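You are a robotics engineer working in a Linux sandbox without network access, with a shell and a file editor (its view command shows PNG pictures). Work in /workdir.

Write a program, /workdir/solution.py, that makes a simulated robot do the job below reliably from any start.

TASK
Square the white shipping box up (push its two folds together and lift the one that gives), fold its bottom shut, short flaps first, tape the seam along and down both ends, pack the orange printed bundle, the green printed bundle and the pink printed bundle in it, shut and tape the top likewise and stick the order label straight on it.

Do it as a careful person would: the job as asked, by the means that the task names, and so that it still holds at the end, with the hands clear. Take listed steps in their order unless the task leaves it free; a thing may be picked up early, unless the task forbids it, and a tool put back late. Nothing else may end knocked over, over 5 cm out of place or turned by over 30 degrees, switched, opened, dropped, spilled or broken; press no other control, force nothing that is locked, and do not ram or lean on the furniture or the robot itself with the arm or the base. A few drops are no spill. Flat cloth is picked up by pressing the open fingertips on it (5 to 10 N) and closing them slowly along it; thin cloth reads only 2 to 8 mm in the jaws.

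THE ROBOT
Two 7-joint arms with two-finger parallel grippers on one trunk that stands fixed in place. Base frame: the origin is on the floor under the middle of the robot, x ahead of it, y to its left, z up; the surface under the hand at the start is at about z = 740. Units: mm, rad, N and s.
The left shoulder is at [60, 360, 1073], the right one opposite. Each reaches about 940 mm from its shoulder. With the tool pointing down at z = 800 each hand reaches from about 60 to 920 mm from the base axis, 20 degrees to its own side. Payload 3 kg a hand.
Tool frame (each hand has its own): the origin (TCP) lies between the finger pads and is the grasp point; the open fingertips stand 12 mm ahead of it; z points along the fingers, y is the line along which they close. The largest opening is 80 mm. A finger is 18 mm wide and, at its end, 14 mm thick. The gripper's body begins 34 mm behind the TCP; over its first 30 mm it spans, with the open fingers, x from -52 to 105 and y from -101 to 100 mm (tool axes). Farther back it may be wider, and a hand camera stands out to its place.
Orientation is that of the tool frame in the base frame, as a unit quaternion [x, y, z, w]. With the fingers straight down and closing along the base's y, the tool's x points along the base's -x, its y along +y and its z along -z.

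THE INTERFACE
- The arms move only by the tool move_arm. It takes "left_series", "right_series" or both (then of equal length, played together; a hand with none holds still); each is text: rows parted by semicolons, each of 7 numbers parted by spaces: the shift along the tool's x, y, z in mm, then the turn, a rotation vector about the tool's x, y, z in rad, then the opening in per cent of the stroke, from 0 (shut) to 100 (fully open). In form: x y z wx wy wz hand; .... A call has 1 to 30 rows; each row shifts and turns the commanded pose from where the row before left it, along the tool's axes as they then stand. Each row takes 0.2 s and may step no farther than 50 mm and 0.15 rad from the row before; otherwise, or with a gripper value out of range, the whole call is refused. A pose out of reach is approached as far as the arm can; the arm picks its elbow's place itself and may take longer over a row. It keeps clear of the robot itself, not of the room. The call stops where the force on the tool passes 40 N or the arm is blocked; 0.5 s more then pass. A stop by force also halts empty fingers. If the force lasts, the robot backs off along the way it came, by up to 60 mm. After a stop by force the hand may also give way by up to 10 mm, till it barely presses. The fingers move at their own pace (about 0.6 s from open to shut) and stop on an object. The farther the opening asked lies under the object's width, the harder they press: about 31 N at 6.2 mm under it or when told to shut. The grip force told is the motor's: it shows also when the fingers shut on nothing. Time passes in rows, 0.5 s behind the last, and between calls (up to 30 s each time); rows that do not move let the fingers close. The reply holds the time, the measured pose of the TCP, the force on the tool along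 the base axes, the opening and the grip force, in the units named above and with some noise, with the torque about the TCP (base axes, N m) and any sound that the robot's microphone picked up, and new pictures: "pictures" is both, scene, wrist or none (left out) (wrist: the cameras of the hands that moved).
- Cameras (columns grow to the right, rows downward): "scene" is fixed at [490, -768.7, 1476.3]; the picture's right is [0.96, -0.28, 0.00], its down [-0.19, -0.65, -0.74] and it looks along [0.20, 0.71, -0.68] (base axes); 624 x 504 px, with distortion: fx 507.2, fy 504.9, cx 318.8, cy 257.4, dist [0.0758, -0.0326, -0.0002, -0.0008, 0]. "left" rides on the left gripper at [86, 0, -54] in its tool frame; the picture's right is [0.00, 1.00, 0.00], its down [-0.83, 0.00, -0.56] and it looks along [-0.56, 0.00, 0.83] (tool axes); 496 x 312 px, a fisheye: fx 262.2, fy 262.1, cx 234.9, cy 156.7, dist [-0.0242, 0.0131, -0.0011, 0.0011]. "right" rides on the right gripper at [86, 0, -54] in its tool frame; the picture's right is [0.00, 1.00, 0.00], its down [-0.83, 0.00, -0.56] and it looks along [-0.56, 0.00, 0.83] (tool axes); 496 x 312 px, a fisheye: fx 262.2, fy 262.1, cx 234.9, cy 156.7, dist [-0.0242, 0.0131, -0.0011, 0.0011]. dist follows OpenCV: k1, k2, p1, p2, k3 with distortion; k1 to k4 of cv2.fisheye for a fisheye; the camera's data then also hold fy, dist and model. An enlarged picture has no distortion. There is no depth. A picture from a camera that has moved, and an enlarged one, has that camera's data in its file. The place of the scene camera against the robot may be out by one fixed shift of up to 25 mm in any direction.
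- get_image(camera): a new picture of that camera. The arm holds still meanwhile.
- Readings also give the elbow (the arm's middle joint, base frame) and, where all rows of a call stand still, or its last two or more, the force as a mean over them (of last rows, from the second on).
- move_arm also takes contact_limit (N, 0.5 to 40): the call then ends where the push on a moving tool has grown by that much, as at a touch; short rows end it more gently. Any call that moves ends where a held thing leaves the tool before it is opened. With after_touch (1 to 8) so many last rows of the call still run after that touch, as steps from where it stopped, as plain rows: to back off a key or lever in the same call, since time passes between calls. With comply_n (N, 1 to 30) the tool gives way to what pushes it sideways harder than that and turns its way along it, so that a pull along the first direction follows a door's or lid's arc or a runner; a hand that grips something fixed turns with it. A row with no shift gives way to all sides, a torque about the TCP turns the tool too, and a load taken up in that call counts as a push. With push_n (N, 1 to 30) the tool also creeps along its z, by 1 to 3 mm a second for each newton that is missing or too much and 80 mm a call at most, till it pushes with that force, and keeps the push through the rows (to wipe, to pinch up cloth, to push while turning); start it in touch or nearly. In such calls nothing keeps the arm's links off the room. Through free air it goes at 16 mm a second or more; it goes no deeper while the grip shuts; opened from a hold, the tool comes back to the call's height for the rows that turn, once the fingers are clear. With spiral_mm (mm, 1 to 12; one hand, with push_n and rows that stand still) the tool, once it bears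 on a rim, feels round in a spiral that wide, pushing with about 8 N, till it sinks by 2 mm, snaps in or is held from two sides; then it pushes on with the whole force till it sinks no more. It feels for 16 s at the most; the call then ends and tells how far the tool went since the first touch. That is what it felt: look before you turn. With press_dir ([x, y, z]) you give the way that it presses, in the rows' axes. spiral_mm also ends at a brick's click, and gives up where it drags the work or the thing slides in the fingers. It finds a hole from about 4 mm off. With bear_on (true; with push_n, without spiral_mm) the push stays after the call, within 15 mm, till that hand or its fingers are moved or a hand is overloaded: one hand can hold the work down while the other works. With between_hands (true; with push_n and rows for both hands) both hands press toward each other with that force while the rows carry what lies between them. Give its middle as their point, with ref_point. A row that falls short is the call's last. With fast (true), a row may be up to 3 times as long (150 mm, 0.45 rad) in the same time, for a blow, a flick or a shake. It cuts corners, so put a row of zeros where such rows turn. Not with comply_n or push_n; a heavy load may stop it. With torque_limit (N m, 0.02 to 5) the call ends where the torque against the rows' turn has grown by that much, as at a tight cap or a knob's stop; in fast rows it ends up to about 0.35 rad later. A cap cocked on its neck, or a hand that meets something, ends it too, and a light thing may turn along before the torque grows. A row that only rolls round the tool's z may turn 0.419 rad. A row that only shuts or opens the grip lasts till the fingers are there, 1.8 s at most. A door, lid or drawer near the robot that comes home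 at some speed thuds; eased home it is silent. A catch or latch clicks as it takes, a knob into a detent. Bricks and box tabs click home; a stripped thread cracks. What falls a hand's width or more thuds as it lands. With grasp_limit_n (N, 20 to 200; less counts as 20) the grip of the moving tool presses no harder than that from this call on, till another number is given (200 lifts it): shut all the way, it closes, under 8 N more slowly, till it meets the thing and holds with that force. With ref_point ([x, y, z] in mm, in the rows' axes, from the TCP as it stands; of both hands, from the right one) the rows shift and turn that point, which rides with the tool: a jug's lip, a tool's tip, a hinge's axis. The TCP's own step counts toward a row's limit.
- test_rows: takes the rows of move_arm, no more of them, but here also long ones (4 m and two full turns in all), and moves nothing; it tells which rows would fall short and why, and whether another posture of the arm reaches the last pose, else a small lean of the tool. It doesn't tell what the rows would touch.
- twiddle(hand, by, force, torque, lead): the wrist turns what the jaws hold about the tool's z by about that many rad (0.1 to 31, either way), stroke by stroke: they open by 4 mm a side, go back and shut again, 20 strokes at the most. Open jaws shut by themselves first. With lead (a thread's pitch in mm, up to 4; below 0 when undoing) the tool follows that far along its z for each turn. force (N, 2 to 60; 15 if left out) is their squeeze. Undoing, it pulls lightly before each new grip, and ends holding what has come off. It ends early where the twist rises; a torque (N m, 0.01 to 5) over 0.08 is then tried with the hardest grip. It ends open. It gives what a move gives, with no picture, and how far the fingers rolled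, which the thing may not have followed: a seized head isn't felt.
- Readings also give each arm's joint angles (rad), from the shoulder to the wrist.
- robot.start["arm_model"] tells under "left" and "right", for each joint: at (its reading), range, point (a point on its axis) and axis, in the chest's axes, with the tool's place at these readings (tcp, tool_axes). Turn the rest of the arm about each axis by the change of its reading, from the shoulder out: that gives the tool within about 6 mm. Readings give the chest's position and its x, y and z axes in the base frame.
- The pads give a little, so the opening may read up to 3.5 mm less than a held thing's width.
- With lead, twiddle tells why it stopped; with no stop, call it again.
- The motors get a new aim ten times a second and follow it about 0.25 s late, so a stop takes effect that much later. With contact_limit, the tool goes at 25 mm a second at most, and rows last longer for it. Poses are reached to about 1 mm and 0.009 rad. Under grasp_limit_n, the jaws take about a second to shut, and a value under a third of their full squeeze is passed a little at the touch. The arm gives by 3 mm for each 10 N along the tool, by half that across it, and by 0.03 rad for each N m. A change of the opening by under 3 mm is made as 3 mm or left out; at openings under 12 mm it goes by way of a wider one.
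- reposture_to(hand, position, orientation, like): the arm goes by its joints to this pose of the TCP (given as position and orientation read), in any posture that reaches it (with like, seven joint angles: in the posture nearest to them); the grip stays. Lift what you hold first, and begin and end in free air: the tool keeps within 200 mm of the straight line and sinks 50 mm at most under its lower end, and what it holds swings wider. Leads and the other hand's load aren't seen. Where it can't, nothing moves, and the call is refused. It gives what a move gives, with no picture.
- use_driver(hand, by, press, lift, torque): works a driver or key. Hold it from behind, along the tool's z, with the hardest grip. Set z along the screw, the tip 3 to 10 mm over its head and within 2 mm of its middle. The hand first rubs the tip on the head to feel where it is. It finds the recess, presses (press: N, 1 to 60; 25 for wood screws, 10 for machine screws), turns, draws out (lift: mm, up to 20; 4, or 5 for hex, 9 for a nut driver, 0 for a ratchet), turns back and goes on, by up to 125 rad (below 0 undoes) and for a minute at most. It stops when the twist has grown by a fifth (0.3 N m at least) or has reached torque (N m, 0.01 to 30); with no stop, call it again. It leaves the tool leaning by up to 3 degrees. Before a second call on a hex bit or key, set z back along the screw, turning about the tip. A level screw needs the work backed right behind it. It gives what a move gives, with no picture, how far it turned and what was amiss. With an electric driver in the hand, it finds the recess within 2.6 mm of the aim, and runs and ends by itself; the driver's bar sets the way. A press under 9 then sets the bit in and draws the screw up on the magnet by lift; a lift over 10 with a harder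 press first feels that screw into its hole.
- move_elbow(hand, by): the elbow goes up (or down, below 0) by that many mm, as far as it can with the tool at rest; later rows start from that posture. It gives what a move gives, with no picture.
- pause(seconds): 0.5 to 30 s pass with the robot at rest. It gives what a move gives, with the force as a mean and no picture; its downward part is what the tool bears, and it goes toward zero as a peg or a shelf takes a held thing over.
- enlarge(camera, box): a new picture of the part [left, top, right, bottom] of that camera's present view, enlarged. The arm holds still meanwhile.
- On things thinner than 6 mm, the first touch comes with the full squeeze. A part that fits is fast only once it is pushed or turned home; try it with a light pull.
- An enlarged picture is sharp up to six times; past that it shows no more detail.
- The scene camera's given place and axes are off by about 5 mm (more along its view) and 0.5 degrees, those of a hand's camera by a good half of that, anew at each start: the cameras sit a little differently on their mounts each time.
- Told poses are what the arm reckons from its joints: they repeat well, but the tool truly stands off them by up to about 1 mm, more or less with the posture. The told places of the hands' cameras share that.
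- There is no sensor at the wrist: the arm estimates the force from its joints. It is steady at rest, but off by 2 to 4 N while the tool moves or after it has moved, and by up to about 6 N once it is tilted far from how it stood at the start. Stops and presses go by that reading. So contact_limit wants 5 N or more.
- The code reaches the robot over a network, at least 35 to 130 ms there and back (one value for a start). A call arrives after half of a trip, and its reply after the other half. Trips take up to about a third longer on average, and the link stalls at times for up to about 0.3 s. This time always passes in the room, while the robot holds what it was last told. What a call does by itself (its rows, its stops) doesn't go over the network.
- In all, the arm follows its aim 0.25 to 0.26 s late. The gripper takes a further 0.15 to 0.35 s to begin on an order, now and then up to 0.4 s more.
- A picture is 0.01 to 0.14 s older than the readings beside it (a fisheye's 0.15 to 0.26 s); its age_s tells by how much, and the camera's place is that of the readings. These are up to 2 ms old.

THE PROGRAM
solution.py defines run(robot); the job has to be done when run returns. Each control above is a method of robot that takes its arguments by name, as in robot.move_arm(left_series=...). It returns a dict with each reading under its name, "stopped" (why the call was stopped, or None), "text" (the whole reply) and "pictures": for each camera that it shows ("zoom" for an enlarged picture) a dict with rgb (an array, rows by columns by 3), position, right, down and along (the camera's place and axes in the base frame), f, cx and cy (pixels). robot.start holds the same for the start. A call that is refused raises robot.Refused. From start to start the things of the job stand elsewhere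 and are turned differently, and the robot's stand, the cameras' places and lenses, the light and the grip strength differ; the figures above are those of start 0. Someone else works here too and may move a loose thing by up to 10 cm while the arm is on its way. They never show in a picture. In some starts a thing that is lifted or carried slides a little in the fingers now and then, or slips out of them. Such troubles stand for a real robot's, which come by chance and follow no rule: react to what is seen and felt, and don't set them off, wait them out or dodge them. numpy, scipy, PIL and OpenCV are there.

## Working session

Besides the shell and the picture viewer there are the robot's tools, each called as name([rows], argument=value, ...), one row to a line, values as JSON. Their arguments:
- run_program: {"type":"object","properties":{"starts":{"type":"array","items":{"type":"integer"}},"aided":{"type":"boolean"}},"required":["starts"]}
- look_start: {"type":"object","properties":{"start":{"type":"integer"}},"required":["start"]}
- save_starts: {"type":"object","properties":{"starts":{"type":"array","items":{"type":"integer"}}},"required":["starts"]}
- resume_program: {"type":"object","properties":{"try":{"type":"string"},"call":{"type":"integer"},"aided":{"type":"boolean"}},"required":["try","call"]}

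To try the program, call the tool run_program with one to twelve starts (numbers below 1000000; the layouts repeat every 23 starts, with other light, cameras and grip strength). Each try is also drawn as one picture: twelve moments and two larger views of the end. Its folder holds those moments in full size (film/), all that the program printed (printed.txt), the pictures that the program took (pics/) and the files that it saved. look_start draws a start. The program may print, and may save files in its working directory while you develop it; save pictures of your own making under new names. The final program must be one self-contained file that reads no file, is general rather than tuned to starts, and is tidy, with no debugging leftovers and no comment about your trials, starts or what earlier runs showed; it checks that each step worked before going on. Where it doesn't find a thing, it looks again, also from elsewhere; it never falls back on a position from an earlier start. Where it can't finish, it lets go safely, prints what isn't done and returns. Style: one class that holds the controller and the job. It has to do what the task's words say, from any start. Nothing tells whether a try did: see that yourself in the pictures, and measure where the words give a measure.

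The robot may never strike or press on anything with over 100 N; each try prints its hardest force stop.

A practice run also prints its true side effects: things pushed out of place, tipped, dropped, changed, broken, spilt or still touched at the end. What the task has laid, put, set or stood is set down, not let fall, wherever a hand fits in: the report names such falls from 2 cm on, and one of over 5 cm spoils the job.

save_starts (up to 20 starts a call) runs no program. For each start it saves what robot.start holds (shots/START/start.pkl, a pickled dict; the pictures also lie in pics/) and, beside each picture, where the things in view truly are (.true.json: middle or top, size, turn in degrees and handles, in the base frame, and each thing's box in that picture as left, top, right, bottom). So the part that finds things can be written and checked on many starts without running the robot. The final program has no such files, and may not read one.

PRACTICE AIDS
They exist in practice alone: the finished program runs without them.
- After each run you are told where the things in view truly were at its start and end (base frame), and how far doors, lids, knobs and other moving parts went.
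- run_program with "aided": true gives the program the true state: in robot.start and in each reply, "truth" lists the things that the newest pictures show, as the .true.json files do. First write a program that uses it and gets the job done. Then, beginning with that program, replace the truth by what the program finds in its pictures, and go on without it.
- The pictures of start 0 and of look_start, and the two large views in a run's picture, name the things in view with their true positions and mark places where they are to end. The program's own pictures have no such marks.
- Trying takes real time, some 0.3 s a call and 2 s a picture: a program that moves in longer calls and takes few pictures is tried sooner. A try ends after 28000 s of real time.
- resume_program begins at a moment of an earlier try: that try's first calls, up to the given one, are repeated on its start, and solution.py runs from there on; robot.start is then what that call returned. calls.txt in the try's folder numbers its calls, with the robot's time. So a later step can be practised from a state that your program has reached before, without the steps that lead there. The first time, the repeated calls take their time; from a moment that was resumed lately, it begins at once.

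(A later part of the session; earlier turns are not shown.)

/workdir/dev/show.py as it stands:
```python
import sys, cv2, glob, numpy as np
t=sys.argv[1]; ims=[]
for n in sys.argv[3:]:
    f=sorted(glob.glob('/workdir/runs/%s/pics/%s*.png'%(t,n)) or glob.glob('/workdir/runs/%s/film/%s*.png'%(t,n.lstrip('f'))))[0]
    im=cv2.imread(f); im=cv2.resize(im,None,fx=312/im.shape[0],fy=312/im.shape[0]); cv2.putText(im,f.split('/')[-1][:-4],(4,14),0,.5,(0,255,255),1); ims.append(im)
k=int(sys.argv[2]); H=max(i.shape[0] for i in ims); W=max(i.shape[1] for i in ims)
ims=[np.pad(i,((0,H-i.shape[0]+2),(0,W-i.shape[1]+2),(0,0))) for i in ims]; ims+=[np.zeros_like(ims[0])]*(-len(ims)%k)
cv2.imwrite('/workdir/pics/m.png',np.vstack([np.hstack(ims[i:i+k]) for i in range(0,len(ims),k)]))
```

```bash
cd /workdir; grep -n "def \|^class \|^[A-Z_]* = " solution.py
```

```text
16:HANDS = ('left', 'right')
17:SIDE = {'left': 1, 'right': -1}
20:SHOULDER = {'left': np.array([60.0, 360.0, 1073.0]), 'right': np.array([60.0, -360.0, 1073.0])}
25:HAND_PARTS = [([0.0, 0.0, -34.0], 32.0, 101.0), ([0.0, 0.0, -90.0], 32.0, 101.0), ([60.0, 0.0, -60.0], 45.0, 25.0)]
31:CREASES = {'bottom': (909.0, 912.0), 'top': (830.0, 832.5)}
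32:FLOOR = 748.0
33:CARD_COLOUR = np.array([1.06, 1.0, 0.91])
37:COLOURS = ('orange', 'green', 'pink')
39:GRASPS = [(10.0, roll, off_centre) for roll in (0.0, -6.0, 6.0, -12.0, 12.0) for off_centre in (45.0, 65.0)]
41:DRAGS = [(0.0, heading) for heading in range(0, 360, 45)] + [(100.0, 0), (-100.0, 180)]
46:GUN_HUB = np.array([131.0, 26.0, 793.0])
54:FOOTPRINTS = {
65:POSTURES = {
76:def unit(vector):
80:def turn(axis, angle):
84:def cos(angle):
88:def sin(angle):
92:def frame(z, x):
99:def axes(spot, height=0.0):
105:def downward(camera, lean=0.0, toward=None):
110:def resting(point, normal, rotation, opening=0.0):
117:def shifted(waypoint, shift):
121:def raised(waypoint, height):
125:def bearing(vector):
129:def stretch(hand, waypoint):
134:def clearance(spot, half_long, half_wide, things):
142:def hand_clearance(waypoint, things):
149:def reaching(hand, place, rotation):
159:def last_joint(hand, waypoint):
170:def view(picture):
175:def project(picture, points):
184:def tones(rgb):
198:def white_balance(rgb):
206:def sample(picture, tone, points, spread=0):
217:def match(pictures, model, poses, width):
219:    def placed(points):
236:def fit(pictures, build, guess, spans, step=8.0):
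241:    def grid(centre, counts, pace):
246:    def scores(poses, width):
269:def edge(tone, start, end, inward=None, count=10):
273:def sides(tone, half_long, half_wide, height, count, middle=(0.0, 0.0)):
279:def ends(tone, half_long, half_wide, height, count, middle=(0.0, 0.0)):
285:def outline(tone, half_long, half_wide, height, count, middle=(0.0, 0.0)):
290:def pads_model(opening):
300:def flat_model(_):
304:def sleeve_model(corner):
313:def rims(height, corner, short):
322:def upturned_model(corner):
326:def half_shut_model(_):
332:def upright_model(_):
336:def long_flaps_model(end, angle):
349:def shut_model(height):
355:def held_shut_model(height):
365:def bands(width, height):
370:def packed_model(colour, width, height, _):
376:def bundle_model(colour, _):
381:def overturned_model(width, height, _):
387:def held_model(colour, width, thickness, middle, pitch):
395:def gun_model(_):
401:def overturned_gun_model(_):
409:def label_model(_):
413:def stuck_label_model(_):
420:def table_model(_):
424:def tape_model(height):
429:STATES = {
442:OVERTURNED = [(partial(overturned_model, width, TABLE + height), 0.55) for width, height in SECTIONS]
443:THINGS = {
451:class Packer:
454:    def __init__(self, robot):
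475:    def pose(self, hand):
479:    def force(self, hand):
482:    def torque(self, hand):
485:    def width(self, hand):
488:    def holds(self, hand, thickness):
491:    def section(self, hand):
495:    def hears(self, sound):
500:    def note(self, reply):
505:    def move(self, left=None, right=None, step=45.0, swing=8.0, settle=0, may_stop=False, **options):
547:    def rows(track):
553:    def both(self, waypoint, stages, **options):
557:    def grip(self, opening, *hands, **options):
560:    def rise(self, height, *hands, **options):
564:    def press(self, hand, depth, force):
570:    def drag(self, name, hand, press, shift):
579:    def travel(self, height, left=None, right=None, **options):
598:    def true_up(self, *hands):
606:    def keep_bent(self, seconds):
610:    def repose(self, hand, waypoint, posture):
623:    def go_home(self, *hands):
629:    def hover(self, centre, side, apart, height):
636:    def look(self, *hands):
644:    def find(self, model, spot, spans, step=8.0, shape=(0.0, 0.0)):
649:    def calibrate(self, hand):
658:    def locate(self, name, guess, spans):
671:    def search(self, names, *hands):
681:    def survey(self):
695:    def look_at(self, name, height):
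716:    def follow_things(self):
724:    def look_at_box(self, *states):
747:    def watch_box(self, hand):
757:    def sees_box(self, state, otherwise):
761:    def sees_open_sleeve(self):
764:    def look_at_held_flaps(self, end):
775:    def sees_gun_below(self):
781:    def sees_gun_back(self):
785:    def sees_label_on_feeder(self):
790:    def label_on_box(self):
797:    def sees_label_straight(self):
803:    def sees_tape(self, end):
807:    def faces_in_box(self):
820:    def sees_in_box(self, faces):
824:    def sees_bundles_covered(self):
827:    def look_at_held_bundle(self, hand, colour):
844:    def place_for_flat(self):
845:        def merit(spot):
853:    def lay_out(self):
855:        def press(hand, spot, height):
872:    def open_flat(self):
880:        def on_fold(hand, long_up, short_up, squeeze, lean=0.0, slide=0.0, lift=0.0):
912:    def clamp(point, outward, axis, roll, tilt):
917:    def unclamp(self):
922:    def stand_up(self):
929:        def on_end(hand, part, apart, lift=0.0):
952:    def on_long_flap(self, hand, spot, corner, height, opening):
959:    def take_long_flaps(self, corner):
970:    def leave_long_flaps(self):
975:    def square(self):
977:        def shear(*corners):
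995:    def fold_short_bottom(self):
1000:        def on_flap(hand, inward, up):
1010:    def place_for_box(self):
1012:        def cost(spot):
1019:        def turned(x, y):
1027:    def carry_box(self):
1029:        def carry():
1037:        def arrived():
1049:    def behind_long_flap(self, hand, end, shut, reach, lean, gap=0.0):
1061:    def fold_long(self, end):
1063:        def on_flap(hand, *stage):
1071:    def on_seam(self, end, along, aside, swivel, lean, gap, opening):
1076:    def take_over_flaps(self, end):
1078:        def astride(shut, gap=0.0):
1089:    def fold_short_top(self):
1093:        def on_flap(hand, inward, up):
1106:    def over_shorts(self, height, aside=-25.0):
1111:    def hold_short_top(self):
1121:    def fold_spread(self):
1123:        def on_long(hand, *stage):
1143:    def on_gun(self, lift, opening=None, back=0.0):
1147:    def gun_route(self):
1157:    def shift_for_gun(self, *boxes):
1159:        def room(name, shift):
1173:    def right_gun(self):
1175:        def on_end(spot, camera, up, ahead=0.0, lean=0.0):
1193:    def make_room_at_gun(self):
1210:    def grip_gun(self):
1224:    def fetch_gun(self):
1244:    def lay_gun(self):
1262:    def return_gun(self):
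1268:    def with_gun(self, end, along, up, lean=0.0, twist=0.0):
1278:    def roller(self, end):
1283:    def tape_far_end(self, end):
1304:    def tape_seam(self, end):
1326:    def tape_near_end(self, end):
1345:    def cut_tape(self, end, push):
1360:    def tape(self, end):
1375:    def seal(self, end):
1392:    def hold_box_top(self, end, along):
1398:    def leave_box_top(self):
1404:    def turn_over(self):
1408:        def on_wall(hand, height, apart, part, back=0.0):
1427:    def spread(self):
1431:        def on_flap(hand, outward, up, lean=0.0):
1442:    def faults(self, hand, waypoint, box):
1449:    def grasp_for(self, colour, spot, box):
1466:    def drag_for(self, colour):
1486:    def pick_bundle(self, colour):
1511:    def return_bundle(self, hand, grip):
1518:    def with_bundle(self, aside, height, roll):
1524:    def lay_in(self, colour):
1540:    def pack(self, colour):
1548:    def with_label(point, forward, pitch, opening):
1552:    def peel_label(self):
1558:        def at_bar(back, up, pitch, opening):
1570:    def fetch_label(self):
1579:    def lay_label(self):
1584:        def over_box(along, up, pitch, opening=0.0):
1599:    def rub_label(self):
1610:    def stick_label(self):
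1624:    def release(self):
1631:    def let_go(self):
1638:    def persist(self, step, is_done):
1651:    def advance(self, step, result):
1655:    def steps(self):
1670:    def work(self):
1684:def run(robot):
```

```bash
cd /workdir; sed -n 1,75p solution.py; sed -n 214,300p solution.py; sed -n 393,475p solution.py
```

```text
"""Erect, tape, pack, seal and label a shipping box with two arms.

Lengths are in mm and angles in degrees. A spot is (x, y, yaw) on the table; its
axes are u (along the thing) and n (to the left of u). A hand's pose is (place of
the TCP, rotation matrix), and a waypoint is a pose with the opening in per cent.
"""
from contextlib import suppress
from functools import partial
from itertools import product

import cv2
import numpy as np
from scipy.spatial.transform import Rotation

X, Y, Z = np.eye(3)
HANDS = ('left', 'right')
SIDE = {'left': 1, 'right': -1}
# The table's height, and how far in from its edge it is free.
TABLE, TABLE_DEEP = 740.0, 350.0
SHOULDER = {'left': np.array([60.0, 360.0, 1073.0]), 'right': np.array([60.0, -360.0, 1073.0])}
WRIST, REACH, APART = 210.0, 790.0, 270.0

# The hand in its own axes, and its bulky parts as (middle, half length in x, half length in y).
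TIP, FINGER_HALF, FINGER_THICK = 12.0, 9.0, 14.0
HAND_PARTS = [([0.0, 0.0, -34.0], 32.0, 101.0), ([0.0, 0.0, -90.0], 32.0, 101.0), ([60.0, 0.0, -60.0], 45.0, 25.0)]

# The box: lengths between its creases, and outer half sizes.
LONG, WIDE, DEEP, FLAP, CARD = 270.0, 160.0, 91.0, 80.0, 3.4
HALF_LONG, HALF_WIDE = 138.5, 83.4
# Heights of the short and the long flaps' creases, upside down and upright.
CREASES = {'bottom': (909.0, 912.0), 'top': (830.0, 832.5)}
FLOOR = 748.0
CARD_COLOUR = np.array([1.06, 1.0, 0.91])

# A bundle's length, the distance between its end caps, and its width and height as it lies flat or on its side.
BUNDLE_LONG, CAPS_APART, SECTIONS = 245.0, 228.0, [(42.0, 28.0), (28.0, 42.0)]
COLOURS = ('orange', 'green', 'pink')
# Ways to take a bundle: the hand's pitch and roll, and how far from the middle.
GRASPS = [(10.0, roll, off_centre) for roll in (0.0, -6.0, 6.0, -12.0, 12.0) for off_centre in (45.0, 65.0)]
# Ways to slide a bundle under the fingertips: where along it they press, and which way they go.
DRAGS = [(0.0, heading) for heading in range(0, 360, 45)] + [(100.0, 0), (-100.0, 180)]

# The tape gun as it lies, from the middle of its handle.
GUN_HEIGHT, GUN_HANDLE, GUN_SWING = 769.0, 22.0, 289.0
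GUN_GRIP, GUN_LEAN = np.array([65.0, 0.0, 1.0]), 5.0
GUN_HUB = np.array([131.0, 26.0, 793.0])
ROLLER, ROLLER_RADIUS = np.array([235.0, -33.0, 0.0]), 12.0
TAPE_END, END_LEAN = 42.0, 80.0

LABEL, FEEDER = np.array([114.0, 76.0]), np.array([122.0, 118.0])
LABEL_HEIGHT, FEEDER_BEHIND, LABEL_ASIDE = 815.0, 25.0, 38.0

# What each thing covers of the table, as discs (along, aside, radius); the label's includes its feeder.
FOOTPRINTS = {
    'gun': [(along, 0.0, 13.0) for along in range(-55, 70, 15)] + [(131.0, 26.0, 57.0), (235.0, -33.0, 25.0)],
    'hand on gun': [(along, aside, 0.0) for along in (20.0, 59.0, 98.0) for aside in np.linspace(-101.0, 101.0, 9)]
                   + [(-20.0, 0.0, 25.0)],
    'label': [(along, aside, 0.0) for along in range(-36, 90, 20) for aside in (-59.0, 59.0)]
             + [(-57.0, aside, 0.0) for aside in (-38.0, 0.0, 38.0)],
    'box': [(along, aside, 20.0) for along in range(-120, 121, 30) for aside in range(-140, 141, 35)],
    **{colour: [(along, 0.0, 22.0) for along in range(-105, 106, 21)] for colour in COLOURS},
}

# Joint angles that the arms keep near to in each kind of work.
POSTURES = {
    'home': {'left': [-0.06, -0.25, -0.06, 2.2, 0.0, 1.2, -0.12],
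             'right': [0.06, -0.25, 0.06, 2.2, 0.0, 1.2, 0.12]},
    'tip': {'left': [-0.18, -0.11, 0.09, 2.36, 1.59, 1.22, -0.17],
            'right': [0.17, -0.11, -0.3, 2.35, 1.54, 1.22, -0.17]},
    'turn': {'left': [0.09, 0.6, -0.06, 1.4, 1.25, 1.7, -2.04],
             'right': [0.14, 0.0, -0.3, 2.3, 1.45, 1.3, -2.26]},
    'label': {'right': [1.8, 1.0, -1.3, 2.1, 0.9, 0.3, 1.8]},
}


                     cv2.INTER_LINEAR, borderMode=cv2.BORDER_CONSTANT, borderValue=np.nan)


def match(pictures, model, poses, width):
    """How well a model fits, from 0 to 1, at each pose (x, y, yaw, rise), to within width."""
    def placed(points):
        cosine, sine = cos(poses[:, 2:3]), sin(poses[:, 2:3])
        return np.stack([poses[:, :1] + cosine * points[:, 0] - sine * points[:, 1],
                         poses[:, 1:2] + sine * points[:, 0] + cosine * points[:, 1], poses[:, 3:4] + points[:, 2]], -1)

    total = seen = 0.0
    for tone, points, inward in model:
        spots = [placed(points)] if inward is None else [placed(points + side * width * inward) for side in (1, -1)]
        for picture in pictures:
            if inward is None:
                level = sample(picture, tone, spots[0], max(1, round(width)))
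            else:
                level = sample(picture, tone, spots[0]) - sample(picture, tone, spots[1])
            total, seen = total + np.nansum(np.tanh(level), 1), seen + np.isfinite(level).sum(1)
    return total / np.maximum(seen, sum(len(points) for _, points, _ in model))


def fit(pictures, build, guess, spans, step=8.0):
    """Search the poses (x, y, yaw, rise, shape) within spans of a guess; return the best and its match."""
    size = max(np.hypot(*points[:, :2].T).max() for _, points, _ in build(guess[4]))
    scale = np.array([1.0, 1.0, 70.0 / size, 1.0, 0.5])

    def grid(centre, counts, pace):
        lines = [value + pace * unit_step * np.arange(-count, count + 1)
                 for value, count, unit_step in zip(centre, counts, scale)]
        return np.stack(np.meshgrid(*lines), -1).reshape(-1, 5)

    def scores(poses, width):
        result = np.zeros(len(poses))
        for shape in np.unique(poses[:, 4]):
            same = np.flatnonzero(poses[:, 4] == shape)
            for part in np.array_split(same, len(same) // 2000 + 1):
                result[part] = match(pictures, build(shape), poses[part].astype(np.float32), width)
        return result

    poses = grid(guess, np.round(np.array(spans) / scale / step).astype(int), step)
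    rough, found = scores(poses, 0.9 * step), []
    for _ in range(4):
        pose = poses[np.argmax(rough)]
        rough[np.abs((poses - pose) / scale).max(1) < 2.1 * step] = -1.0
        for pace, width in (step / 2, 0.7 * step), (step / 4, 0.4 * step), (step / 8, step / 4), (step / 20, step / 4):
            for _ in range(6):
                near = grid(pose, np.sign(spans).astype(int), pace)
                before, pose = pose, near[np.argmax(scores(near, width))]
                if np.allclose(before, pose):
                    break
        found.append((pose, scores(pose[None], 0.4 * step)[0]))
    return max(found, key=lambda each: each[1])


def edge(tone, start, end, inward=None, count=10):
    return tone, np.linspace(start, end, 2 * count + 1)[1::2], None if inward is None else unit(inward)


def sides(tone, half_long, half_wide, height, count, middle=(0.0, 0.0)):
    """The two edges along x of a level rectangle."""
    middles = {side: np.array([*middle, height]) + side * half_wide * Y for side in (-1, 1)}
    return [edge(tone, at - half_long * X, at + half_long * X, -side * Y, count) for side, at in middles.items()]


def ends(tone, half_long, half_wide, height, count, middle=(0.0, 0.0)):
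    """The two edges along y of a level rectangle."""
    middles = {end: np.array([*middle, height]) + end * half_long * X for end in (-1, 1)}
    return [edge(tone, at - half_wide * Y, at + half_wide * Y, -end * X, count) for end, at in middles.items()]


def outline(tone, half_long, half_wide, height, count, middle=(0.0, 0.0)):
    return (sides(tone, half_long, half_wide, height, count, middle)
            + ends(tone, half_long, half_wide, height, count, middle))


def pads_model(opening):
    """The dark pads against the grey fingers, for a hand that points down with its camera behind."""
    features, corners = [], np.array([[-8.0, 9.3, -11.5], [-8.0, 9.3, 4.0], [10.0, 9.3, 4.0]]) + opening / 2 * Y
    for side in -1, 1:
        tip, heel, far = corners * [1, side, 1]
        features += [edge('light', tip, heel, side * Y, 6), edge('light', heel, far, side * Y + Z, 6),
                     edge('light', tip, tip - 7.0 * side * Y, -Z, 4)]
    return features


def flat_model(_):


def gun_model(_):
    """The red handle and the red hub of the roll."""
    around = np.array([turn(Z, angle) @ X for angle in range(0, 360, 18)])
    return sides('red', 55.0, 11.5, 774.0, 10, (5.0, 0.0)) + [('red', GUN_HUB + 35.5 * around, -around)]


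def overturned_gun_model(_):
    """The handle, and what the side plate leaves to be seen of the hub and the roll."""
    hub, around = GUN_HUB * [1, -1, 1], np.array([turn(Z, angle) @ X for angle in range(222, 320, 12)])
    return (sides('red', 48.0, 11.5, 774.0, 8, (-3.0, 0.0))
            + [('red', hub + 38.0 * around, -around), ('tape', hub + 57.0 * around, -around),
               edge('red', hub - 19.5 * Y - 25.0 * X, hub - 19.5 * Y + 25.0 * X, -Y, 6)])


def label_model(_):
    return outline('light', LABEL[0] / 2, LABEL[1] / 2, LABEL_HEIGHT, 8)


def stuck_label_model(_):
    """The label's edges where it lies over the tape."""
    corners = {end: np.array([*(LABEL / 2 * [end, 1]), CREASES['top'][1] + CARD / 2]) for end in (-1, 1)}
    return ([edge('tape', corners[-1], corners[1], Y, 7)]
            + [edge('tape', corner - 12.0 * Y, corner, end * X, 6) for end, corner in corners.items()])


def table_model(_):
    return [edge('warm', [0.0, -600.0, TABLE], [0.0, 600.0, TABLE], -X, 80)]


def tape_model(height):
    return [edge('tape', [-130.0, aside, height], [130.0, aside, height], count=13) for aside in (-12.0, 12.0)]


# The states of the box: model, its shape and the shape's span, least match, and the hands' height for a look.
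STATES = {
    'flat': (flat_model, 0.0, 0.0, 0.6, 1030.0),
    'sleeve': (sleeve_model, 60.0, 40.0, 0.45, 1100.0),
    'upturned': (upturned_model, 90.0, 20.0, 0.33, 1170.0),
    'half shut': (half_shut_model, 0.0, 0.0, 0.55, 1170.0),
    'bottom ajar': (partial(long_flaps_model, 'bottom'), -50.0, 20.0, 0.4, 1170.0),
    'bottom shut': (shut_model, CREASES['bottom'][1] + CARD / 2, 0.0, 0.6, 1100.0),
    'upright': (upright_model, 0.0, 0.0, 0.33, 1090.0),
    'spread': (partial(long_flaps_model, 'top'), 78.0, 12.0, 0.55, 1090.0),
    'top ajar': (partial(long_flaps_model, 'top'), -35.0, 25.0, 0.35, 1090.0),
    'top shut': (shut_model, CREASES['top'][1] + CARD / 2, 0.0, 0.65, 1020.0),
}
# The things on the table: model and least match for each way to lie, and the middle and spans of where they may be.
OVERTURNED = [(partial(overturned_model, width, TABLE + height), 0.55) for width, height in SECTIONS]
THINGS = {
    'gun': ([(gun_model, 0.68), (overturned_gun_model, 0.68)], (700.0, -350.0, 40.0), (230.0, 300.0, 140.0)),
    'label': ([(label_model, 0.5)], (800.0, -520.0, 0.0), (220.0, 220.0, 45.0)),
    **{colour: ([(partial(bundle_model, colour), 0.38), *OVERTURNED], (770.0, 230.0, 0.0), (230.0, 470.0, 90.0))
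       for colour in COLOURS},
}


class Packer:
    """Drives the robot through the job. A step that cannot be done raises RuntimeError."""

    def __init__(self, robot):
        self.robot = robot
        self.reading = dict(robot.start)
        self.aim = {hand: self.pose(hand) for hand in HANDS}
        self.opening = {hand: 100.0 for hand in HANDS}
        self.heard = ''
        self.mounts = {hand: np.zeros(3) for hand in HANDS}
        self.gains = {hand: np.ones(3) for hand in HANDS}
        self.pictures = []
        self.things = {}
        self.overturned = {}
        self.gun_place = None
        self.table_edge = None
        self.box = None
        self.corner = None
        self.state = 'flat'
        self.held = None
        self.put_down = None

    # ------------------------------------------------------------ controller

    def pose(self, hand):
```

```bash
cd /workdir; sed -n 475,790p solution.py
```

```text
    def pose(self, hand):
        return (np.array(self.reading[hand + '_position'], float),
                Rotation.from_quat(self.reading[hand + '_orientation']).as_matrix())

    def force(self, hand):
        return np.array(self.reading[hand + '_contact_force'], float)

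    def torque(self, hand):
        return np.array(self.reading[hand + '_ft_torque'], float)

    def width(self, hand):
        return self.reading[hand + '_width']

    def holds(self, hand, thickness):
        return abs(self.width(hand) - thickness) < 4.5

    def section(self, hand):
        """The width and height of the bundle in a hand, or None if it holds none."""
        return next((section for section in SECTIONS if self.holds(hand, section[0])), None)

    def hears(self, sound):
        """Tell whether a sound has come since it was last asked for."""
        came, self.heard = sound in self.heard, self.heard.replace(sound, '')
        return came

    def note(self, reply):
        self.reading.update(reply)
        self.heard += str(reply.get('heard') or '')
        return reply

    def move(self, left=None, right=None, step=45.0, swing=8.0, settle=0, may_stop=False, **options):
        """Play waypoints with one hand or both in step; tell whether they got to the end.

        A waypoint may be short or hold None for what stays as it is. No row goes
        farther than step or turns more than swing; settle rows stand still at the end.
        """
        ways = {hand: way if isinstance(way, list) else [way]
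                for hand, way in zip(HANDS, (left, right)) if way is not None}
        tracks = {hand: [(*self.aim[hand], self.opening[hand])] for hand in ways}
        for index in range(max(map(len, ways.values()))):
            legs, count = {}, 1
            for hand, way in ways.items():
                start, given = tracks[hand][-1], (*way[min(index, len(way) - 1)], None, None)
                place, rotation, opening = (old if new is None else new for old, new in zip(start, given))
                place, rotation = reaching(hand, np.asarray(place, float), rotation)
                shift = place - start[0]
                spin = Rotation.from_matrix(start[1].T @ rotation).as_rotvec()
                legs[hand] = start, shift, spin, opening
                rows = max(np.linalg.norm(shift) / step, np.degrees(np.linalg.norm(spin)) / swing)
                count = max(count, int(np.ceil(rows)))
            for hand, (start, shift, spin, opening) in legs.items():
                tracks[hand] += [(start[0] + shift * part,
                                  start[1] @ Rotation.from_rotvec(spin * part).as_matrix(), opening)
                                 for part in np.arange(1, count + 1) / count]
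        for track in tracks.values():
            track += [track[-1]] * settle
        total = len(track)
        for first in range(0, total - 1, 30):
            parts = {hand: track[first:first + 31] for hand, track in tracks.items()}
            series = {hand + '_series': self.rows(part) for hand, part in parts.items()}
            reply = self.note(self.robot.move_arm(**series, **options))
            for hand, part in parts.items():
                self.aim[hand], self.opening[hand] = part[-1][:2], part[-1][2]
            why = reply['stopped'] or ('a pose is out of reach' if 'out of reach' in reply['text'] else None)
            if why:
                self.aim.update({hand: self.pose(hand) for hand in (HANDS if reply['stopped'] else ways)})
                if not may_stop:
                    raise RuntimeError(why)
                return False
        return True

    @staticmethod
    def rows(track):
        return '; '.join(
            '%.3f %.3f %.3f %.6f %.6f %.6f %.1f' % (
                *(before.T @ (place - origin)), *Rotation.from_matrix(before.T @ rotation).as_rotvec(), opening)
            for (origin, before, _), (place, rotation, opening) in zip(track, track[1:]))

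    def both(self, waypoint, stages, **options):
        """Move both hands through waypoint(hand, *stage) for each stage."""
        return self.move(*([waypoint(hand, *stage) for stage in stages] for hand in HANDS), **options)

    def grip(self, opening, *hands, **options):
        self.move(**{hand: (None, None, opening) for hand in hands}, settle=4, may_stop=True, **options)

    def rise(self, height, *hands, **options):
        """Take hands straight up to at least this height."""
        self.move(**{hand: raised(self.aim[hand], height) for hand in hands or HANDS}, **options)

    def press(self, hand, depth, force):
        """Go down by up to depth; where the fingertips meet something, stay pressing on it with about this force."""
        deepest = shifted(self.aim[hand], -depth * Z)
        if not self.move(**{hand: deepest}, step=4.0, settle=1, contact_limit=force, may_stop=True):
            self.move(**{hand: shifted(self.pose(hand), -0.35 * force * Z)}, settle=2)

    def drag(self, name, hand, press, shift):
        """Slide a thing over the table under the shut fingertips."""
        self.travel(960.0, **{hand: press})
        self.move(**{hand: shifted(press, 25.0 * Z)}, step=15.0, settle=1, contact_limit=10)
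        self.press(hand, 30.0, 7.0)
        self.move(**{hand: shifted(self.aim[hand], shift)}, step=8.0, settle=1, may_stop=True)
        self.rise(960.0, hand, step=20.0)
        self.things[name] = self.things[name] + shift

    def travel(self, height, left=None, right=None, **options):
        """Bring hands over their waypoints at this height or more; they swivel well apart, each the way it can."""
        goals = {hand: raised(goal, height) for hand, goal in zip(HANDS, (left, right)) if goal is not None}
        starts = {hand: raised(self.aim[hand], height) if hand in goals else self.aim[hand] for hand in HANDS}
        joints = {hand: (last_joint(hand, starts[hand]), last_joint(hand, goal)) for hand, goal in goals.items()}
        ways = {hand: [starts[hand]] for hand in goals}
        if max(abs(first - last) for first, last in joints.values()) > 25.0:
            for part in 0.0, 0.5, 1.0:
                places = {hand: start[0] + part * (goals.get(hand, start)[0] - start[0])
                          for hand, start in starts.items()}
                gap = places['left'] - places['right']
                lack = max(0.0, np.sqrt(max(0.0, APART ** 2 - gap[0] ** 2)) - gap[1]) / len(goals)
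                for hand, goal in goals.items():
                    heading = bearing(places[hand] - SHOULDER[hand]) + SIDE[hand] * np.mean(joints[hand])
                    rotation = {0.0: starts[hand][1], 0.5: downward(turn(Z, heading) @ -X), 1.0: goal[1]}[part]
                    ways[hand].append((places[hand] + SIDE[hand] * lack * Y, rotation))
        self.move(**{hand: way + [goals[hand]] for hand, way in ways.items()}, **options)
        self.true_up(*goals)

    def true_up(self, *hands):
        """In free air, take out what the reckoned aim has drifted from the pose that the arm tells."""
        for hand in hands:
            (place, rotation), (aimed_place, aimed) = self.pose(hand), self.aim[hand]
            error = Rotation.from_matrix(aimed.T @ rotation).as_rotvec()
            if np.linalg.norm(place - aimed_place) > 1.5 or np.linalg.norm(error) > 0.012:
                self.aim[hand] = place, aimed @ Rotation.from_rotvec(0.6 * error).as_matrix()

    def keep_bent(self, seconds):
        """Hold still on bent card: the longer a crease is held, the less it springs back."""
        self.note(self.robot.pause(seconds=seconds))

    def repose(self, hand, waypoint, posture):
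        """Go to a waypoint by the joints. The arm's search for a way can miss; it is asked again, also from home."""
        place, rotation = reaching(hand, *waypoint[:2])
        for attempt in range(8):
            if attempt == 3 and posture != 'home':
                self.go_home(hand)
            with suppress(self.robot.Refused):
                self.note(self.robot.reposture_to(hand=hand, position=place.tolist(), like=POSTURES[posture][hand],
                                                  orientation=Rotation.from_matrix(rotation).as_quat().tolist()))
                self.aim[hand] = self.pose(hand)
                return
        raise RuntimeError('the %s arm finds no way into its posture' % hand)

    def go_home(self, *hands):
        hands = hands or HANDS
        self.rise(1100.0, *hands, may_stop=True)
        for hand in hands:
            self.repose(hand, (np.array([520.0, 300.0 * SIDE[hand], 1130.0]), downward(-X)), 'home')

    def hover(self, centre, side, apart, height):
        """Hold both hands above a thing, their cameras looking in from two sides."""
        self.travel(height, *((centre + SIDE[hand] * apart * side, downward(SIDE[hand] * side)) for hand in HANDS),
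                    settle=1, may_stop=True)

    # ------------------------------------------------------------ looking

    def look(self, *hands):
        """Take new pictures with these hands."""
        self.pictures = []
        for hand in hands or HANDS:
            picture = self.note(self.robot.get_image(camera=hand))['pictures'][hand]
            place = picture['position'] + self.mounts[hand] @ view(picture)
            self.pictures.append({**picture, 'position': place, 'tones': tones(picture['rgb'] * self.gains[hand])})

    def find(self, model, spot, spans, step=8.0, shape=(0.0, 0.0)):
        """Fit a model to the last pictures; return its spot, its shape and how well it matches."""
        pose, quality = fit(self.pictures, model, [*spot, 0.0, shape[0]], [*spans, 0.0, shape[1]], step)
        return pose[:3], pose[4], quality

    def calibrate(self, hand):
        """Find how the camera sits on its mount from where it sees the open fingers."""
        self.look(hand)
        place, rotation = self.pose(hand)
        guess = [*place[:2], bearing(-rotation[:, 0]), place[2], self.width(hand)]
        pose, quality = fit(self.pictures, pads_model, guess, [10.0, 10.0, 0.0, 10.0, 0.0], 2.0)
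        if quality > 0.7:
            self.mounts[hand] += view(self.pictures[0]) @ (place - pose[[0, 1, 3]])

    def locate(self, name, guess, spans):
        """Note where a thing lies if the last pictures show it near a guess; tell whether they do."""
        for way, (model, least) in enumerate(THINGS[name][0]):
            spot, _, quality = self.find(model, guess, spans)
            if name in COLOURS and quality < 0.8:
                # One end of a bundle can be taken for the other.
                spot, _, quality = max((self.find(model, spot + end * CAPS_APART * axes(spot)[1], (32.0, 32.0, 16.0))
                                        for end in (-1, 0, 1)), key=lambda found: found[2])
            if quality >= least:
                self.things[name], self.overturned[name] = spot, way > 0
                return True
        return False

    def search(self, names, *hands):
        """Look over the table from one place after another until these things are found; return those that are not."""
        for ahead, aside, height in (520.0, 300.0, 1130.0), (680.0, 240.0, 1090.0), (600.0, 450.0, 1060.0):
            if names:
                lookouts = {hand: ([ahead, SIDE[hand] * aside, height], downward(-X)) for hand in hands}
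                self.travel(height, **lookouts, settle=1, may_stop=True)
                self.look(*hands)
                names = [name for name in names if not self.locate(name, *THINGS[name][1:])]
        return names

    def survey(self):
        """Find the table's edge and everything on the table."""
        for hand in HANDS:
            self.calibrate(hand)
        self.go_home()
        self.look()
        self.gains = {hand: white_balance(picture['rgb']) for hand, picture in zip(HANDS, self.pictures)}
        missing = self.search(list(THINGS), *HANDS)
        if missing:
            raise RuntimeError('not found: ' + ', '.join(missing))
        self.table_edge = self.find(table_model, (550.0, 0.0, 0.0), (90.0, 0.0, 0.0))[0][0]
        self.box = self.find(flat_model, (720.0, 0.0, -90.0), (130.0, 220.0, 28.0), 12.0)[0]
        self.look_at_box('flat')

    def look_at(self, name, height):
        """Find a thing on the table anew from right above it, following it if it has been moved."""
        hands = HANDS if name in COLOURS else ['right']
        for _ in range(4):
            guess = self.things[name]
            hand = max(hands, key=lambda each: SIDE[each] * guess[1])
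            lookout = axes(guess)[0] - 50.0 * (name != 'gun') * X, downward(-X)
            self.travel(height, **{hand: lookout}, settle=1, may_stop=True)
            self.look(hand)
            found = self.locate(name, guess, (136.0, 136.0, THINGS[name][2][2]))
            if found and np.linalg.norm((self.things[name] - guess)[:2]) < 40.0:
                return
            self.go_home(hand)
            for hand in hands:
                if not found:
                    found = not self.search([name], hand)
                    self.go_home(hand)
            if not found:
                break
        raise RuntimeError('not found: ' + name)

    def follow_things(self):
        """Note where the last pictures clearly show the loose things, in case they have been moved."""
        for name in self.things.keys() - {'label'}:
            ways, _, spans = THINGS[name]
            spot, _, quality = self.find(ways[0][0], self.things[name], (112.0, 112.0, spans[2]))
            if quality > 0.75:
                self.things[name] = spot

    def look_at_box(self, *states):
        """Find the box from above, and which of these states it is in."""
        height, wider = max(STATES[state][4] for state in states), 0.0
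        for _ in range(4):
            centre, u, n = axes(self.box)
            side, apart = (-u, 160.0) if self.box[2] < -55.0 else (n, 85.0)
            self.hover(centre, side, apart + 20.0 * wider, min(1190.0, height + 40.0 * wider))
            self.look()
            found = []
            for state in states:
                model, *shape, least, _ = STATES[state]
                spans = np.array([110.0, 110.0, 16.0]) + wider * np.array([30.0, 30.0, 12.0])
                spot, corner, quality = self.find(model, self.box, spans, 10.0, shape)
                if quality >= least:
                    found.append((quality, state, spot, corner))
            if not found:
                wider += 1.0
                continue
            _, self.state, self.box, self.corner = max(found, key=lambda each: each[0])
            if np.linalg.norm(self.box[:2] - centre[:2]) < 50.0:
                return
        raise RuntimeError('the box is not seen as ' + ' or '.join(states))

    def watch_box(self, hand):
        """Look at the box from the side with a free hand, and follow it if it has been moved."""
        centre, _, n = axes(self.box, 1130.0)
        lookout = centre + 215.0 * SIDE[hand] * n, downward(SIDE[hand] * n, 12.0)
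        self.travel(1130.0, **{hand: lookout}, settle=1, may_stop=True)
        self.look(hand)
        spot, _, quality = self.find(STATES[self.state][0], self.box, (110.0, 110.0, 16.0), 10.0, (self.corner, 0.0))
        if quality > 0.5 and np.linalg.norm((spot - self.box)[:2]) > 6.0:
            self.box = spot

    def sees_box(self, state, otherwise):
        self.look_at_box(state, otherwise)
        return self.state == state

    def sees_open_sleeve(self):
        return self.sees_box('sleeve', 'flat') and self.corner > 60.0

    def look_at_held_flaps(self, end):
        """See that the long flaps lie shut under the left hand, and where the box now stands."""
        centre, u, n = axes(self.box, CREASES[end][1] + 190.0)
        self.move(right=(centre + 55.0 * u - 85.0 * n, downward(-n)), settle=1)
        self.look('right')
        height = CREASES[end][1] + CARD / 2
        spot, _, quality = self.find(held_shut_model, self.box, (25.0, 25.0, 8.0), 6.0, (height, 0.0))
        if quality < 0.45:
            raise RuntimeError('the long flaps are not shut')
        self.box = spot

    def sees_gun_below(self):
        """From just over the handle, see that the gun still lies where it was found."""
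        self.look('right')
        spot, _, quality = self.find(gun_model, self.things['gun'], (24.0, 24.0, 8.0), 4.0)
        return quality > 0.45 and np.all(np.abs(spot - self.things['gun']) < [9.0, 7.0, 4.0])

    def sees_gun_back(self):
        self.look_at('gun', 1030.0)
        return not self.overturned['gun'] and np.all(np.abs(self.things['gun'] - self.gun_place) < [12.0, 12.0, 6.0])

    def sees_label_on_feeder(self):
        self.look('right')
        quality = self.find(label_model, self.things['label'], (12.0, 12.0, 6.0), 6.0)[2]
        return quality > 0.6

    def label_on_box(self):
```

```bash
cd /workdir; sed -n 1140,1392p solution.py; sed -n 1622,1690p solution.py
```

```text
    # ------------------------------------------------------------ taping

    def on_gun(self, lift, opening=None, back=0.0):
        centre, u, _ = axes(self.things['gun'], GUN_HEIGHT + lift)
        return centre + turn(Z, bearing(u)) @ GUN_GRIP - back * u, downward(-u, GUN_LEAN), opening

    def gun_route(self):
        """The way from the lying gun to where it hangs head down by the box; the jaws stay level."""
        centre, u, n = axes(self.box, 1150.0)
        start, end = self.on_gun(300.0), centre + 147.0 * u - 96.0 * n
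        route = [self.on_gun(20.0), start]
        for part, yawed, pitch in (0.3, 0.35, 0), (0.6, 0.7, 0), (0.8, 0.9, 15), (1, 1, 35), (1, 1, 90):
            yaw = (1 - yawed) * self.things['gun'][2] + yawed * (self.box[2] - 90.0)
            route.append((start[0] + (end - start[0]) * part, turn(Z, yaw) @ turn(Y, pitch) @ downward(-X, GUN_LEAN)))
        return route

    def shift_for_gun(self, *boxes):
        """The least that the gun has to be slid for the hand to come down clear of the label feeder and the box."""
        def room(name, shift):
            return min(clearance(*block, {name: gun + shift}) for block in blocks)

        gun, label = self.things['gun'], self.things['label']
        blocks = [(label, *LABEL / 2), (label + FEEDER_BEHIND * axes(label)[1], *FEEDER / 2),
                  *((box, HALF_LONG, HALF_WIDE) for box in boxes)]
        tight = min(3.0, room('gun', 0.0))
        for distance, angle in product(range(0, 160, 4), range(90, 271, 30)):
            shift = distance * turn(Z, angle) @ axes(gun)[1]
            way = [part * shift for part in (0.1, 0.4, 0.7, 1.0)]
            if room('hand on gun', shift) > 3.0 and all(room('gun', on) >= tight for on in way):
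                return shift
        raise RuntimeError('there is no room for the hand at the tape gun')

    def right_gun(self):
        """Turn the fallen gun over: held lightly by the handle's end, it swings through between the jaws."""
        def on_end(spot, camera, up, ahead=0.0, lean=0.0):
            centre, u, _ = axes(spot, GUN_HEIGHT + up)
            return centre + (ahead - 42.0) * u, downward(camera * u, lean)

        fallen, place = self.things['gun'], self.gun_place
        self.travel(900.0, right=(*on_end(fallen, -1, 0.0), 70.0))
        self.move(right=on_end(fallen, -1, 60.0))
        self.move(right=on_end(fallen, -1, 0.0), step=5.0, settle=1, contact_limit=12)
        self.grip(0.0, 'right', grasp_limit_n=24)
        if not self.holds('right', GUN_HANDLE):
            raise RuntimeError('the tape gun is not in the fingers')
        self.move(right=on_end(fallen, -1, 380.0, 60.0), step=12.0, settle=1)
        self.move(right=on_end(place, -1, 380.0, 60.0, 60.0), step=15.0, swing=5.0, settle=2)
        self.travel(1100.0, right=on_end(place, 1, 380.0, 150.0), step=15.0, swing=6.0)
        self.move(right=[on_end(place, 1, GUN_SWING * sin(angle), GUN_SWING * (1 - cos(angle)))
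                         for angle in range(70, -1, -10)], step=10.0, settle=1)
        self.things['gun'] = place

    def make_room_at_gun(self):
        """Find the gun, right it, and slide it by its roll until the hand has room at the handle."""
        for _ in range(5):
            self.look_at('gun', 1030.0)
            if self.overturned['gun']:
                with suppress(RuntimeError):
                    self.right_gun()
                self.grip(70.0, 'right', grasp_limit_n=200)
                continue
            shift = self.shift_for_gun(self.box)
            if not shift.any():
                return
            hub = axes(self.things['gun'])[0] + turn(Z, self.things['gun'][2]) @ GUN_HUB
            press = resting(hub, Z, reaching('right', hub + TIP * Z, downward(-axes(self.box)[2]))[1])
            self.drag('gun', 'right', press, shift + 5.0 * unit(shift))
        raise RuntimeError('the tape gun cannot be laid ready')

    def grip_gun(self):
        """Shut the right hand on the gun's handle; tell whether it is in the fingers."""
        self.make_room_at_gun()
        self.travel(900.0, right=self.on_gun(0.0, 70.0, 9.0))
        if not (self.move(right=self.on_gun(50.0, back=9.0), settle=1, may_stop=True) and self.sees_gun_below()
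                and self.move(right=self.on_gun(0.0, back=9.0), step=5.0, settle=1, contact_limit=12, may_stop=True)):
            return False
        self.grip(36.0, 'right')
        self.move(right=self.on_gun(0.0, back=-4.0), step=2.0, settle=1, may_stop=True)
        self.grip(0.0, 'right')
        in_hand = downward(-X, GUN_LEAN).T
        self.held = in_hand @ (ROLLER - GUN_GRIP), in_hand
        return self.holds('right', GUN_HANDLE)

    def fetch_gun(self):
        """Bring the gun, anew if it slips, while the left hand keeps the flaps down.

        Any stop of the right hand also slackens the left, which therefore takes up its hold again.
        """
        hold, self.gun_place, lifted = self.aim['left'], self.things['gun'], False
        for _ in range(5):
            self.go_home('right')
            self.move(left=hold, step=3.0)
            if self.grip_gun():
                self.gun_place = self.gun_place if lifted else self.things['gun']
                self.put_down, lifted = self.lay_gun, True
                if self.move(right=self.gun_route(), step=15.0, swing=5.0, settle=1, may_stop=True):
                    self.true_up('right')
                    self.move(left=hold, step=3.0, settle=1)
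                    return
                self.release()
            self.move(left=hold, right=(None, None, 70.0), step=2.0, settle=4, may_stop=True)
        raise RuntimeError('the tape gun does not stay in the hand')

    def lay_gun(self):
        """Lay the gun down at its place, if it is still in the hand."""
        self.things['gun'] = self.gun_place
        route = self.gun_route()[::-1]
        for attempt in range(3):
            if not self.holds('right', GUN_HANDLE):
                break
            nearest = Rotation.from_matrix([self.aim['right'][1].T @ stage[1] for stage in route]).magnitude().argmin()
            self.rise(1060.0, 'right', step=15.0, may_stop=True)
            if attempt:
                self.repose('right', self.on_gun(340.0), 'home')
            if self.move(right=route[-2 if attempt else nearest:], step=15.0, swing=5.0, may_stop=True):
                self.move(right=self.on_gun(0.0), step=4.0, settle=1, may_stop=True)
                break
        self.grip(70.0, 'right')
        self.held = self.put_down = None
        self.rise(900.0, 'right', step=25.0)

    def return_gun(self):
        """Put the gun back, picking it up first if it has slipped on the way."""
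        if self.held is None and not self.grip_gun():
            raise RuntimeError('the tape gun is not in the fingers')
        self.lay_gun()

    def with_gun(self, end, along, up, lean=0.0, twist=0.0):
        """The waypoint that puts the roller's axis over the seam.

        Lean tips the handle toward the robot. Twist turns the hand further about itself, which loads
        the roller against a wall even where the handle pries the jaws apart.
        """
        centre, u, n = axes(self.box, CREASES[end][1] + CARD / 2)
        rotation = turn(n, -lean) @ frame(-n, -Z) @ self.held[1].T
        return centre + along * u + up * Z - rotation @ self.held[0], turn(n, -twist) @ rotation

    def roller(self, end):
        """How far along the seam and how high over it the roller is, by the pose that the arm tells."""
        (place, rotation), (centre, u, _) = self.pose('right'), axes(self.box, CREASES[end][1] + CARD / 2)
        return (place + rotation @ self.held[0] - centre) @ np.column_stack([u, Z])

    def tape_far_end(self, end):
        """Stick the tape to the far end and roll it up over the edge."""
        at, face, n = partial(self.with_gun, end), HALF_LONG + ROLLER_RADIUS, axes(self.box)[2]
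        lean = next((lean for lean in range(-8, 8, 2) if stretch('right', at(face + 10, -TAPE_END, lean)) < REACH), 8)
        self.move(right=at(face + 12, 30), step=15.0, swing=5.0)
        for enough in 0.85, 1.1, 1.4:
            self.move(right=at(face + 12, -TAPE_END, lean), step=12.0, swing=4.0)
            self.move(right=at(face + 6, -TAPE_END, lean), step=5.0, settle=2)
            self.heard, free = '', self.torque('right') @ n
            for twist in np.linspace(0.0, -10.0 * enough, 5):
                self.move(right=at(face - 7, -TAPE_END, lean, twist), step=3.0, swing=1.0, settle=2)
                if free - self.torque('right') @ n > enough:
                    break
            self.move(right=at(face - 7, -8, lean, twist), step=3.0)
            if self.hears('rip'):
                self.move(right=[at(face - 7, 4, lean / 2), at(face - 7, 20), at(HALF_LONG - 10, 20)],
                          step=3.0, swing=2.0, settle=2)
                return
            self.move(right=at(face + 12, -8, lean), step=5.0, swing=2.0)
        raise RuntimeError('the tape does not stick to the far end')

    def tape_seam(self, end):
        """Roll along the seam, with the left hand going round behind the roller.

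        The height at which the roller meets the flaps tells how far the gun has crept in the jaws.
        """
        at, free, height = partial(self.with_gun, end), self.force('right')[2], 20.0
        while self.force('right')[2] - free < 6.0:
            height -= 2.0
            if height < -6.0:
                raise RuntimeError('the tape gun does not meet the flaps')
            self.move(right=at(HALF_LONG - 10, height), settle=2)
        crept = self.roller(end)[1] - ROLLER_RADIUS + 0.4
        self.held = self.held[0] + crept * self.held[1][:, 0], self.held[1]
        self.move(right=at(75, 8.5, -6), step=8.0, swing=2.0)
        self.move(left=[shifted(self.aim['left'], shift) for shift in (30 * Z, 60 * Z + 200 * axes(self.box)[2])])
        self.hold_box_top(end, 10.0)
        self.heard = ''
        stages = (0, 0), (-40, 10), (-80, 20), (3 - HALF_LONG, 30)
        self.move(right=[at(along, 8.5 - lean / 25, lean) for along, lean in stages], step=8.0)
        if self.hears('snap') or not self.hears('rip'):
            raise RuntimeError('the tape does not run along the seam')

    def tape_near_end(self, end):
        """Swing the handle down round the near edge and roll the tape down; return how far in the roller is pushed."""
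        at, face, u = partial(self.with_gun, end), -HALF_LONG - ROLLER_RADIUS, axes(self.box)[1]
        swung = [at(3 - HALF_LONG - 22 * sin(over), 21 * cos(over) - 11, np.interp(over, [0, 90], [30, END_LEAN]))
                 for over in range(15, 91, 15)]
        self.move(right=swung, step=12.0, swing=4.0, settle=2)
        for enough in 6.0, 8.0, 10.0:
            self.heard, free = '', self.force('right') @ u
            for push in range(1, 14, 2):
                self.move(right=at(face + push, -11, END_LEAN), step=3.0, settle=2)
                if free - self.force('right') @ u > enough:
                    break
            self.heard = ''
            self.move(right=at(face + push + 1, -TAPE_END, END_LEAN), step=3.0, settle=2)
            if self.hears('rip'):
                return push
            self.move(right=[at(face - 7, up, END_LEAN) for up in (-TAPE_END, -11)], step=5.0, settle=2)
        raise RuntimeError('the tape does not stick to the near end')

    def cut_tape(self, end, push):
        """Tip the blade against the near end until the tape is heard to part."""
        at, along = partial(self.with_gun, end), push - 1 - HALF_LONG - ROLLER_RADIUS
        self.move(right=at(along, 2 - TAPE_END, 46), step=10.0, swing=3.0, settle=2)
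        self.heard = ''
        for lean, twist in (40, 0), (38, 3), (37, 6), (36, 9), (35, 12), (32, 12):
            self.move(right=at(along, 2 - TAPE_END, lean, twist), step=10.0, swing=3.0, settle=2)
            if 'snap' in self.heard:
                break
        self.move(right=at(along - 50, 2 - TAPE_END, lean), step=5.0, swing=2.0)
        self.leave_box_top()
        self.move(right=[at(along - 50, 60, lean), at(-100, 70, 15)], step=15.0, swing=5.0)
        if not self.hears('snap'):
            raise RuntimeError('the tape is not cut')

    def tape(self, end):
        """Run one strip up the far end, along the seam and down the near end, and cut it."""
        self.fetch_gun()
        self.tape_far_end(end)
        self.tape_seam(end)
        self.cut_tape(end, self.tape_near_end(end))
        try:
            self.persist(self.return_gun, self.sees_gun_back)
        except RuntimeError as error:
            print('Could not put the tape gun back: %s.' % error)
            self.let_go()
        self.look_at_box(end + ' shut')
        if not self.sees_tape(end):
            raise RuntimeError('the tape is not seen along the seam')

    def seal(self, end):
        """Shut the long flaps and tape them; after a mishap, start again from how they have sprung back."""
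        for _ in range(3):
            try:
                if self.state == 'spread':
                    self.fold_spread()
                else:
                    self.fold_long(end)
                self.keep_bent(30)
                self.take_over_flaps(end)
                return self.tape(end)
            except RuntimeError as error:
                trouble = str(error)
                self.let_go()
            self.look_at_box(self.state, end + ' ajar', end + ' shut')
        raise RuntimeError(trouble)

    def hold_box_top(self, end, along):
    # ------------------------------------------------------------ the job

    def release(self):
        """Put down what is being carried."""
        put_down, self.put_down = self.put_down, None
        if put_down:
            with suppress(RuntimeError):
                put_down()

    def let_go(self):
        """Put down what is being carried, open the hands and take them out of the way."""
        self.release()
        self.held = None
        self.move(*((None, None, max(60.0, self.opening[hand])) for hand in HANDS), settle=4, may_stop=True)
        self.go_home()

    def persist(self, step, is_done):
        """Try a step until it is seen to be done, letting go after a mishap."""
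        trouble = 'it has no effect'
        for _ in range(4):
            try:
                step()
            except RuntimeError as error:
                trouble = str(error)
                self.let_go()
            if is_done():
                return
        raise RuntimeError(trouble)

    def advance(self, step, result):
        """Try a step until the box is seen in the state that it leads to."""
        self.persist(step, partial(self.sees_box, result, self.state))

    def steps(self):
        return [('find the things', self.survey),
                ('open the flat box', partial(self.persist, self.open_flat, self.sees_open_sleeve)),
                ('stand it bottom up', partial(self.advance, self.stand_up, 'upturned')),
                ('fold the short bottom flaps', partial(self.advance, self.fold_short_bottom, 'half shut')),
                ('carry it to its place', self.carry_box),
                ('shut and tape the bottom', partial(self.seal, 'bottom')),
                ('turn it over', partial(self.advance, self.turn_over, 'upright')),
                ('spread the top flaps', partial(self.advance, self.spread, 'spread')),
                *(('pack the %s bundle' % colour, partial(self.pack, colour)) for colour in COLOURS),
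                ('fold the short top flaps', partial(self.persist, self.fold_short_top, self.sees_bundles_covered)),
                ('shut and tape the top', partial(self.seal, 'top')),
                ('stick the label on', self.stick_label),
                ('take the hands away', self.go_home)]

    def work(self):
        steps = self.steps()
        for index, (name, step) in enumerate(steps):
            try:
                step()
            except (RuntimeError, self.robot.Refused) as error:
                print('Could not %s: %s.' % (name, error))
                print('Not done:', ', '.join(left for left, _ in steps[index:]) + '.')
                with suppress(RuntimeError, self.robot.Refused):
                    self.let_go()
                return
        print('The box is packed, taped and labelled.')


def run(robot):
    Packer(robot).work()
```

```bash
cd /workdir; python3 dev/show.py 129_start226 2 115 120 123 138 142 145; sed -n 92,112p runs/129_start226/calls.txt
```

```text
92 276.0 s move_arm
93 277.5 s move_arm
94 277.6 s get_image
95 278.4 s move_arm
96 280.7 s reposture_to
97 281.4 s move_arm
98 283.4 s move_arm
99 283.5 s get_image
100 285.7 s move_arm
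101 286.9 s move_arm
102 286.9 s get_image
103 289.8 s move_arm
104 291.7 s move_arm
105 293.9 s move_arm
106 295.9 s move_arm
107 298.8 s move_arm
108 300.8 s move_arm
109 301.6 s move_arm
110 304.1 s move_arm
111 305.8 s move_arm
112 308.7 s reposture_to
```

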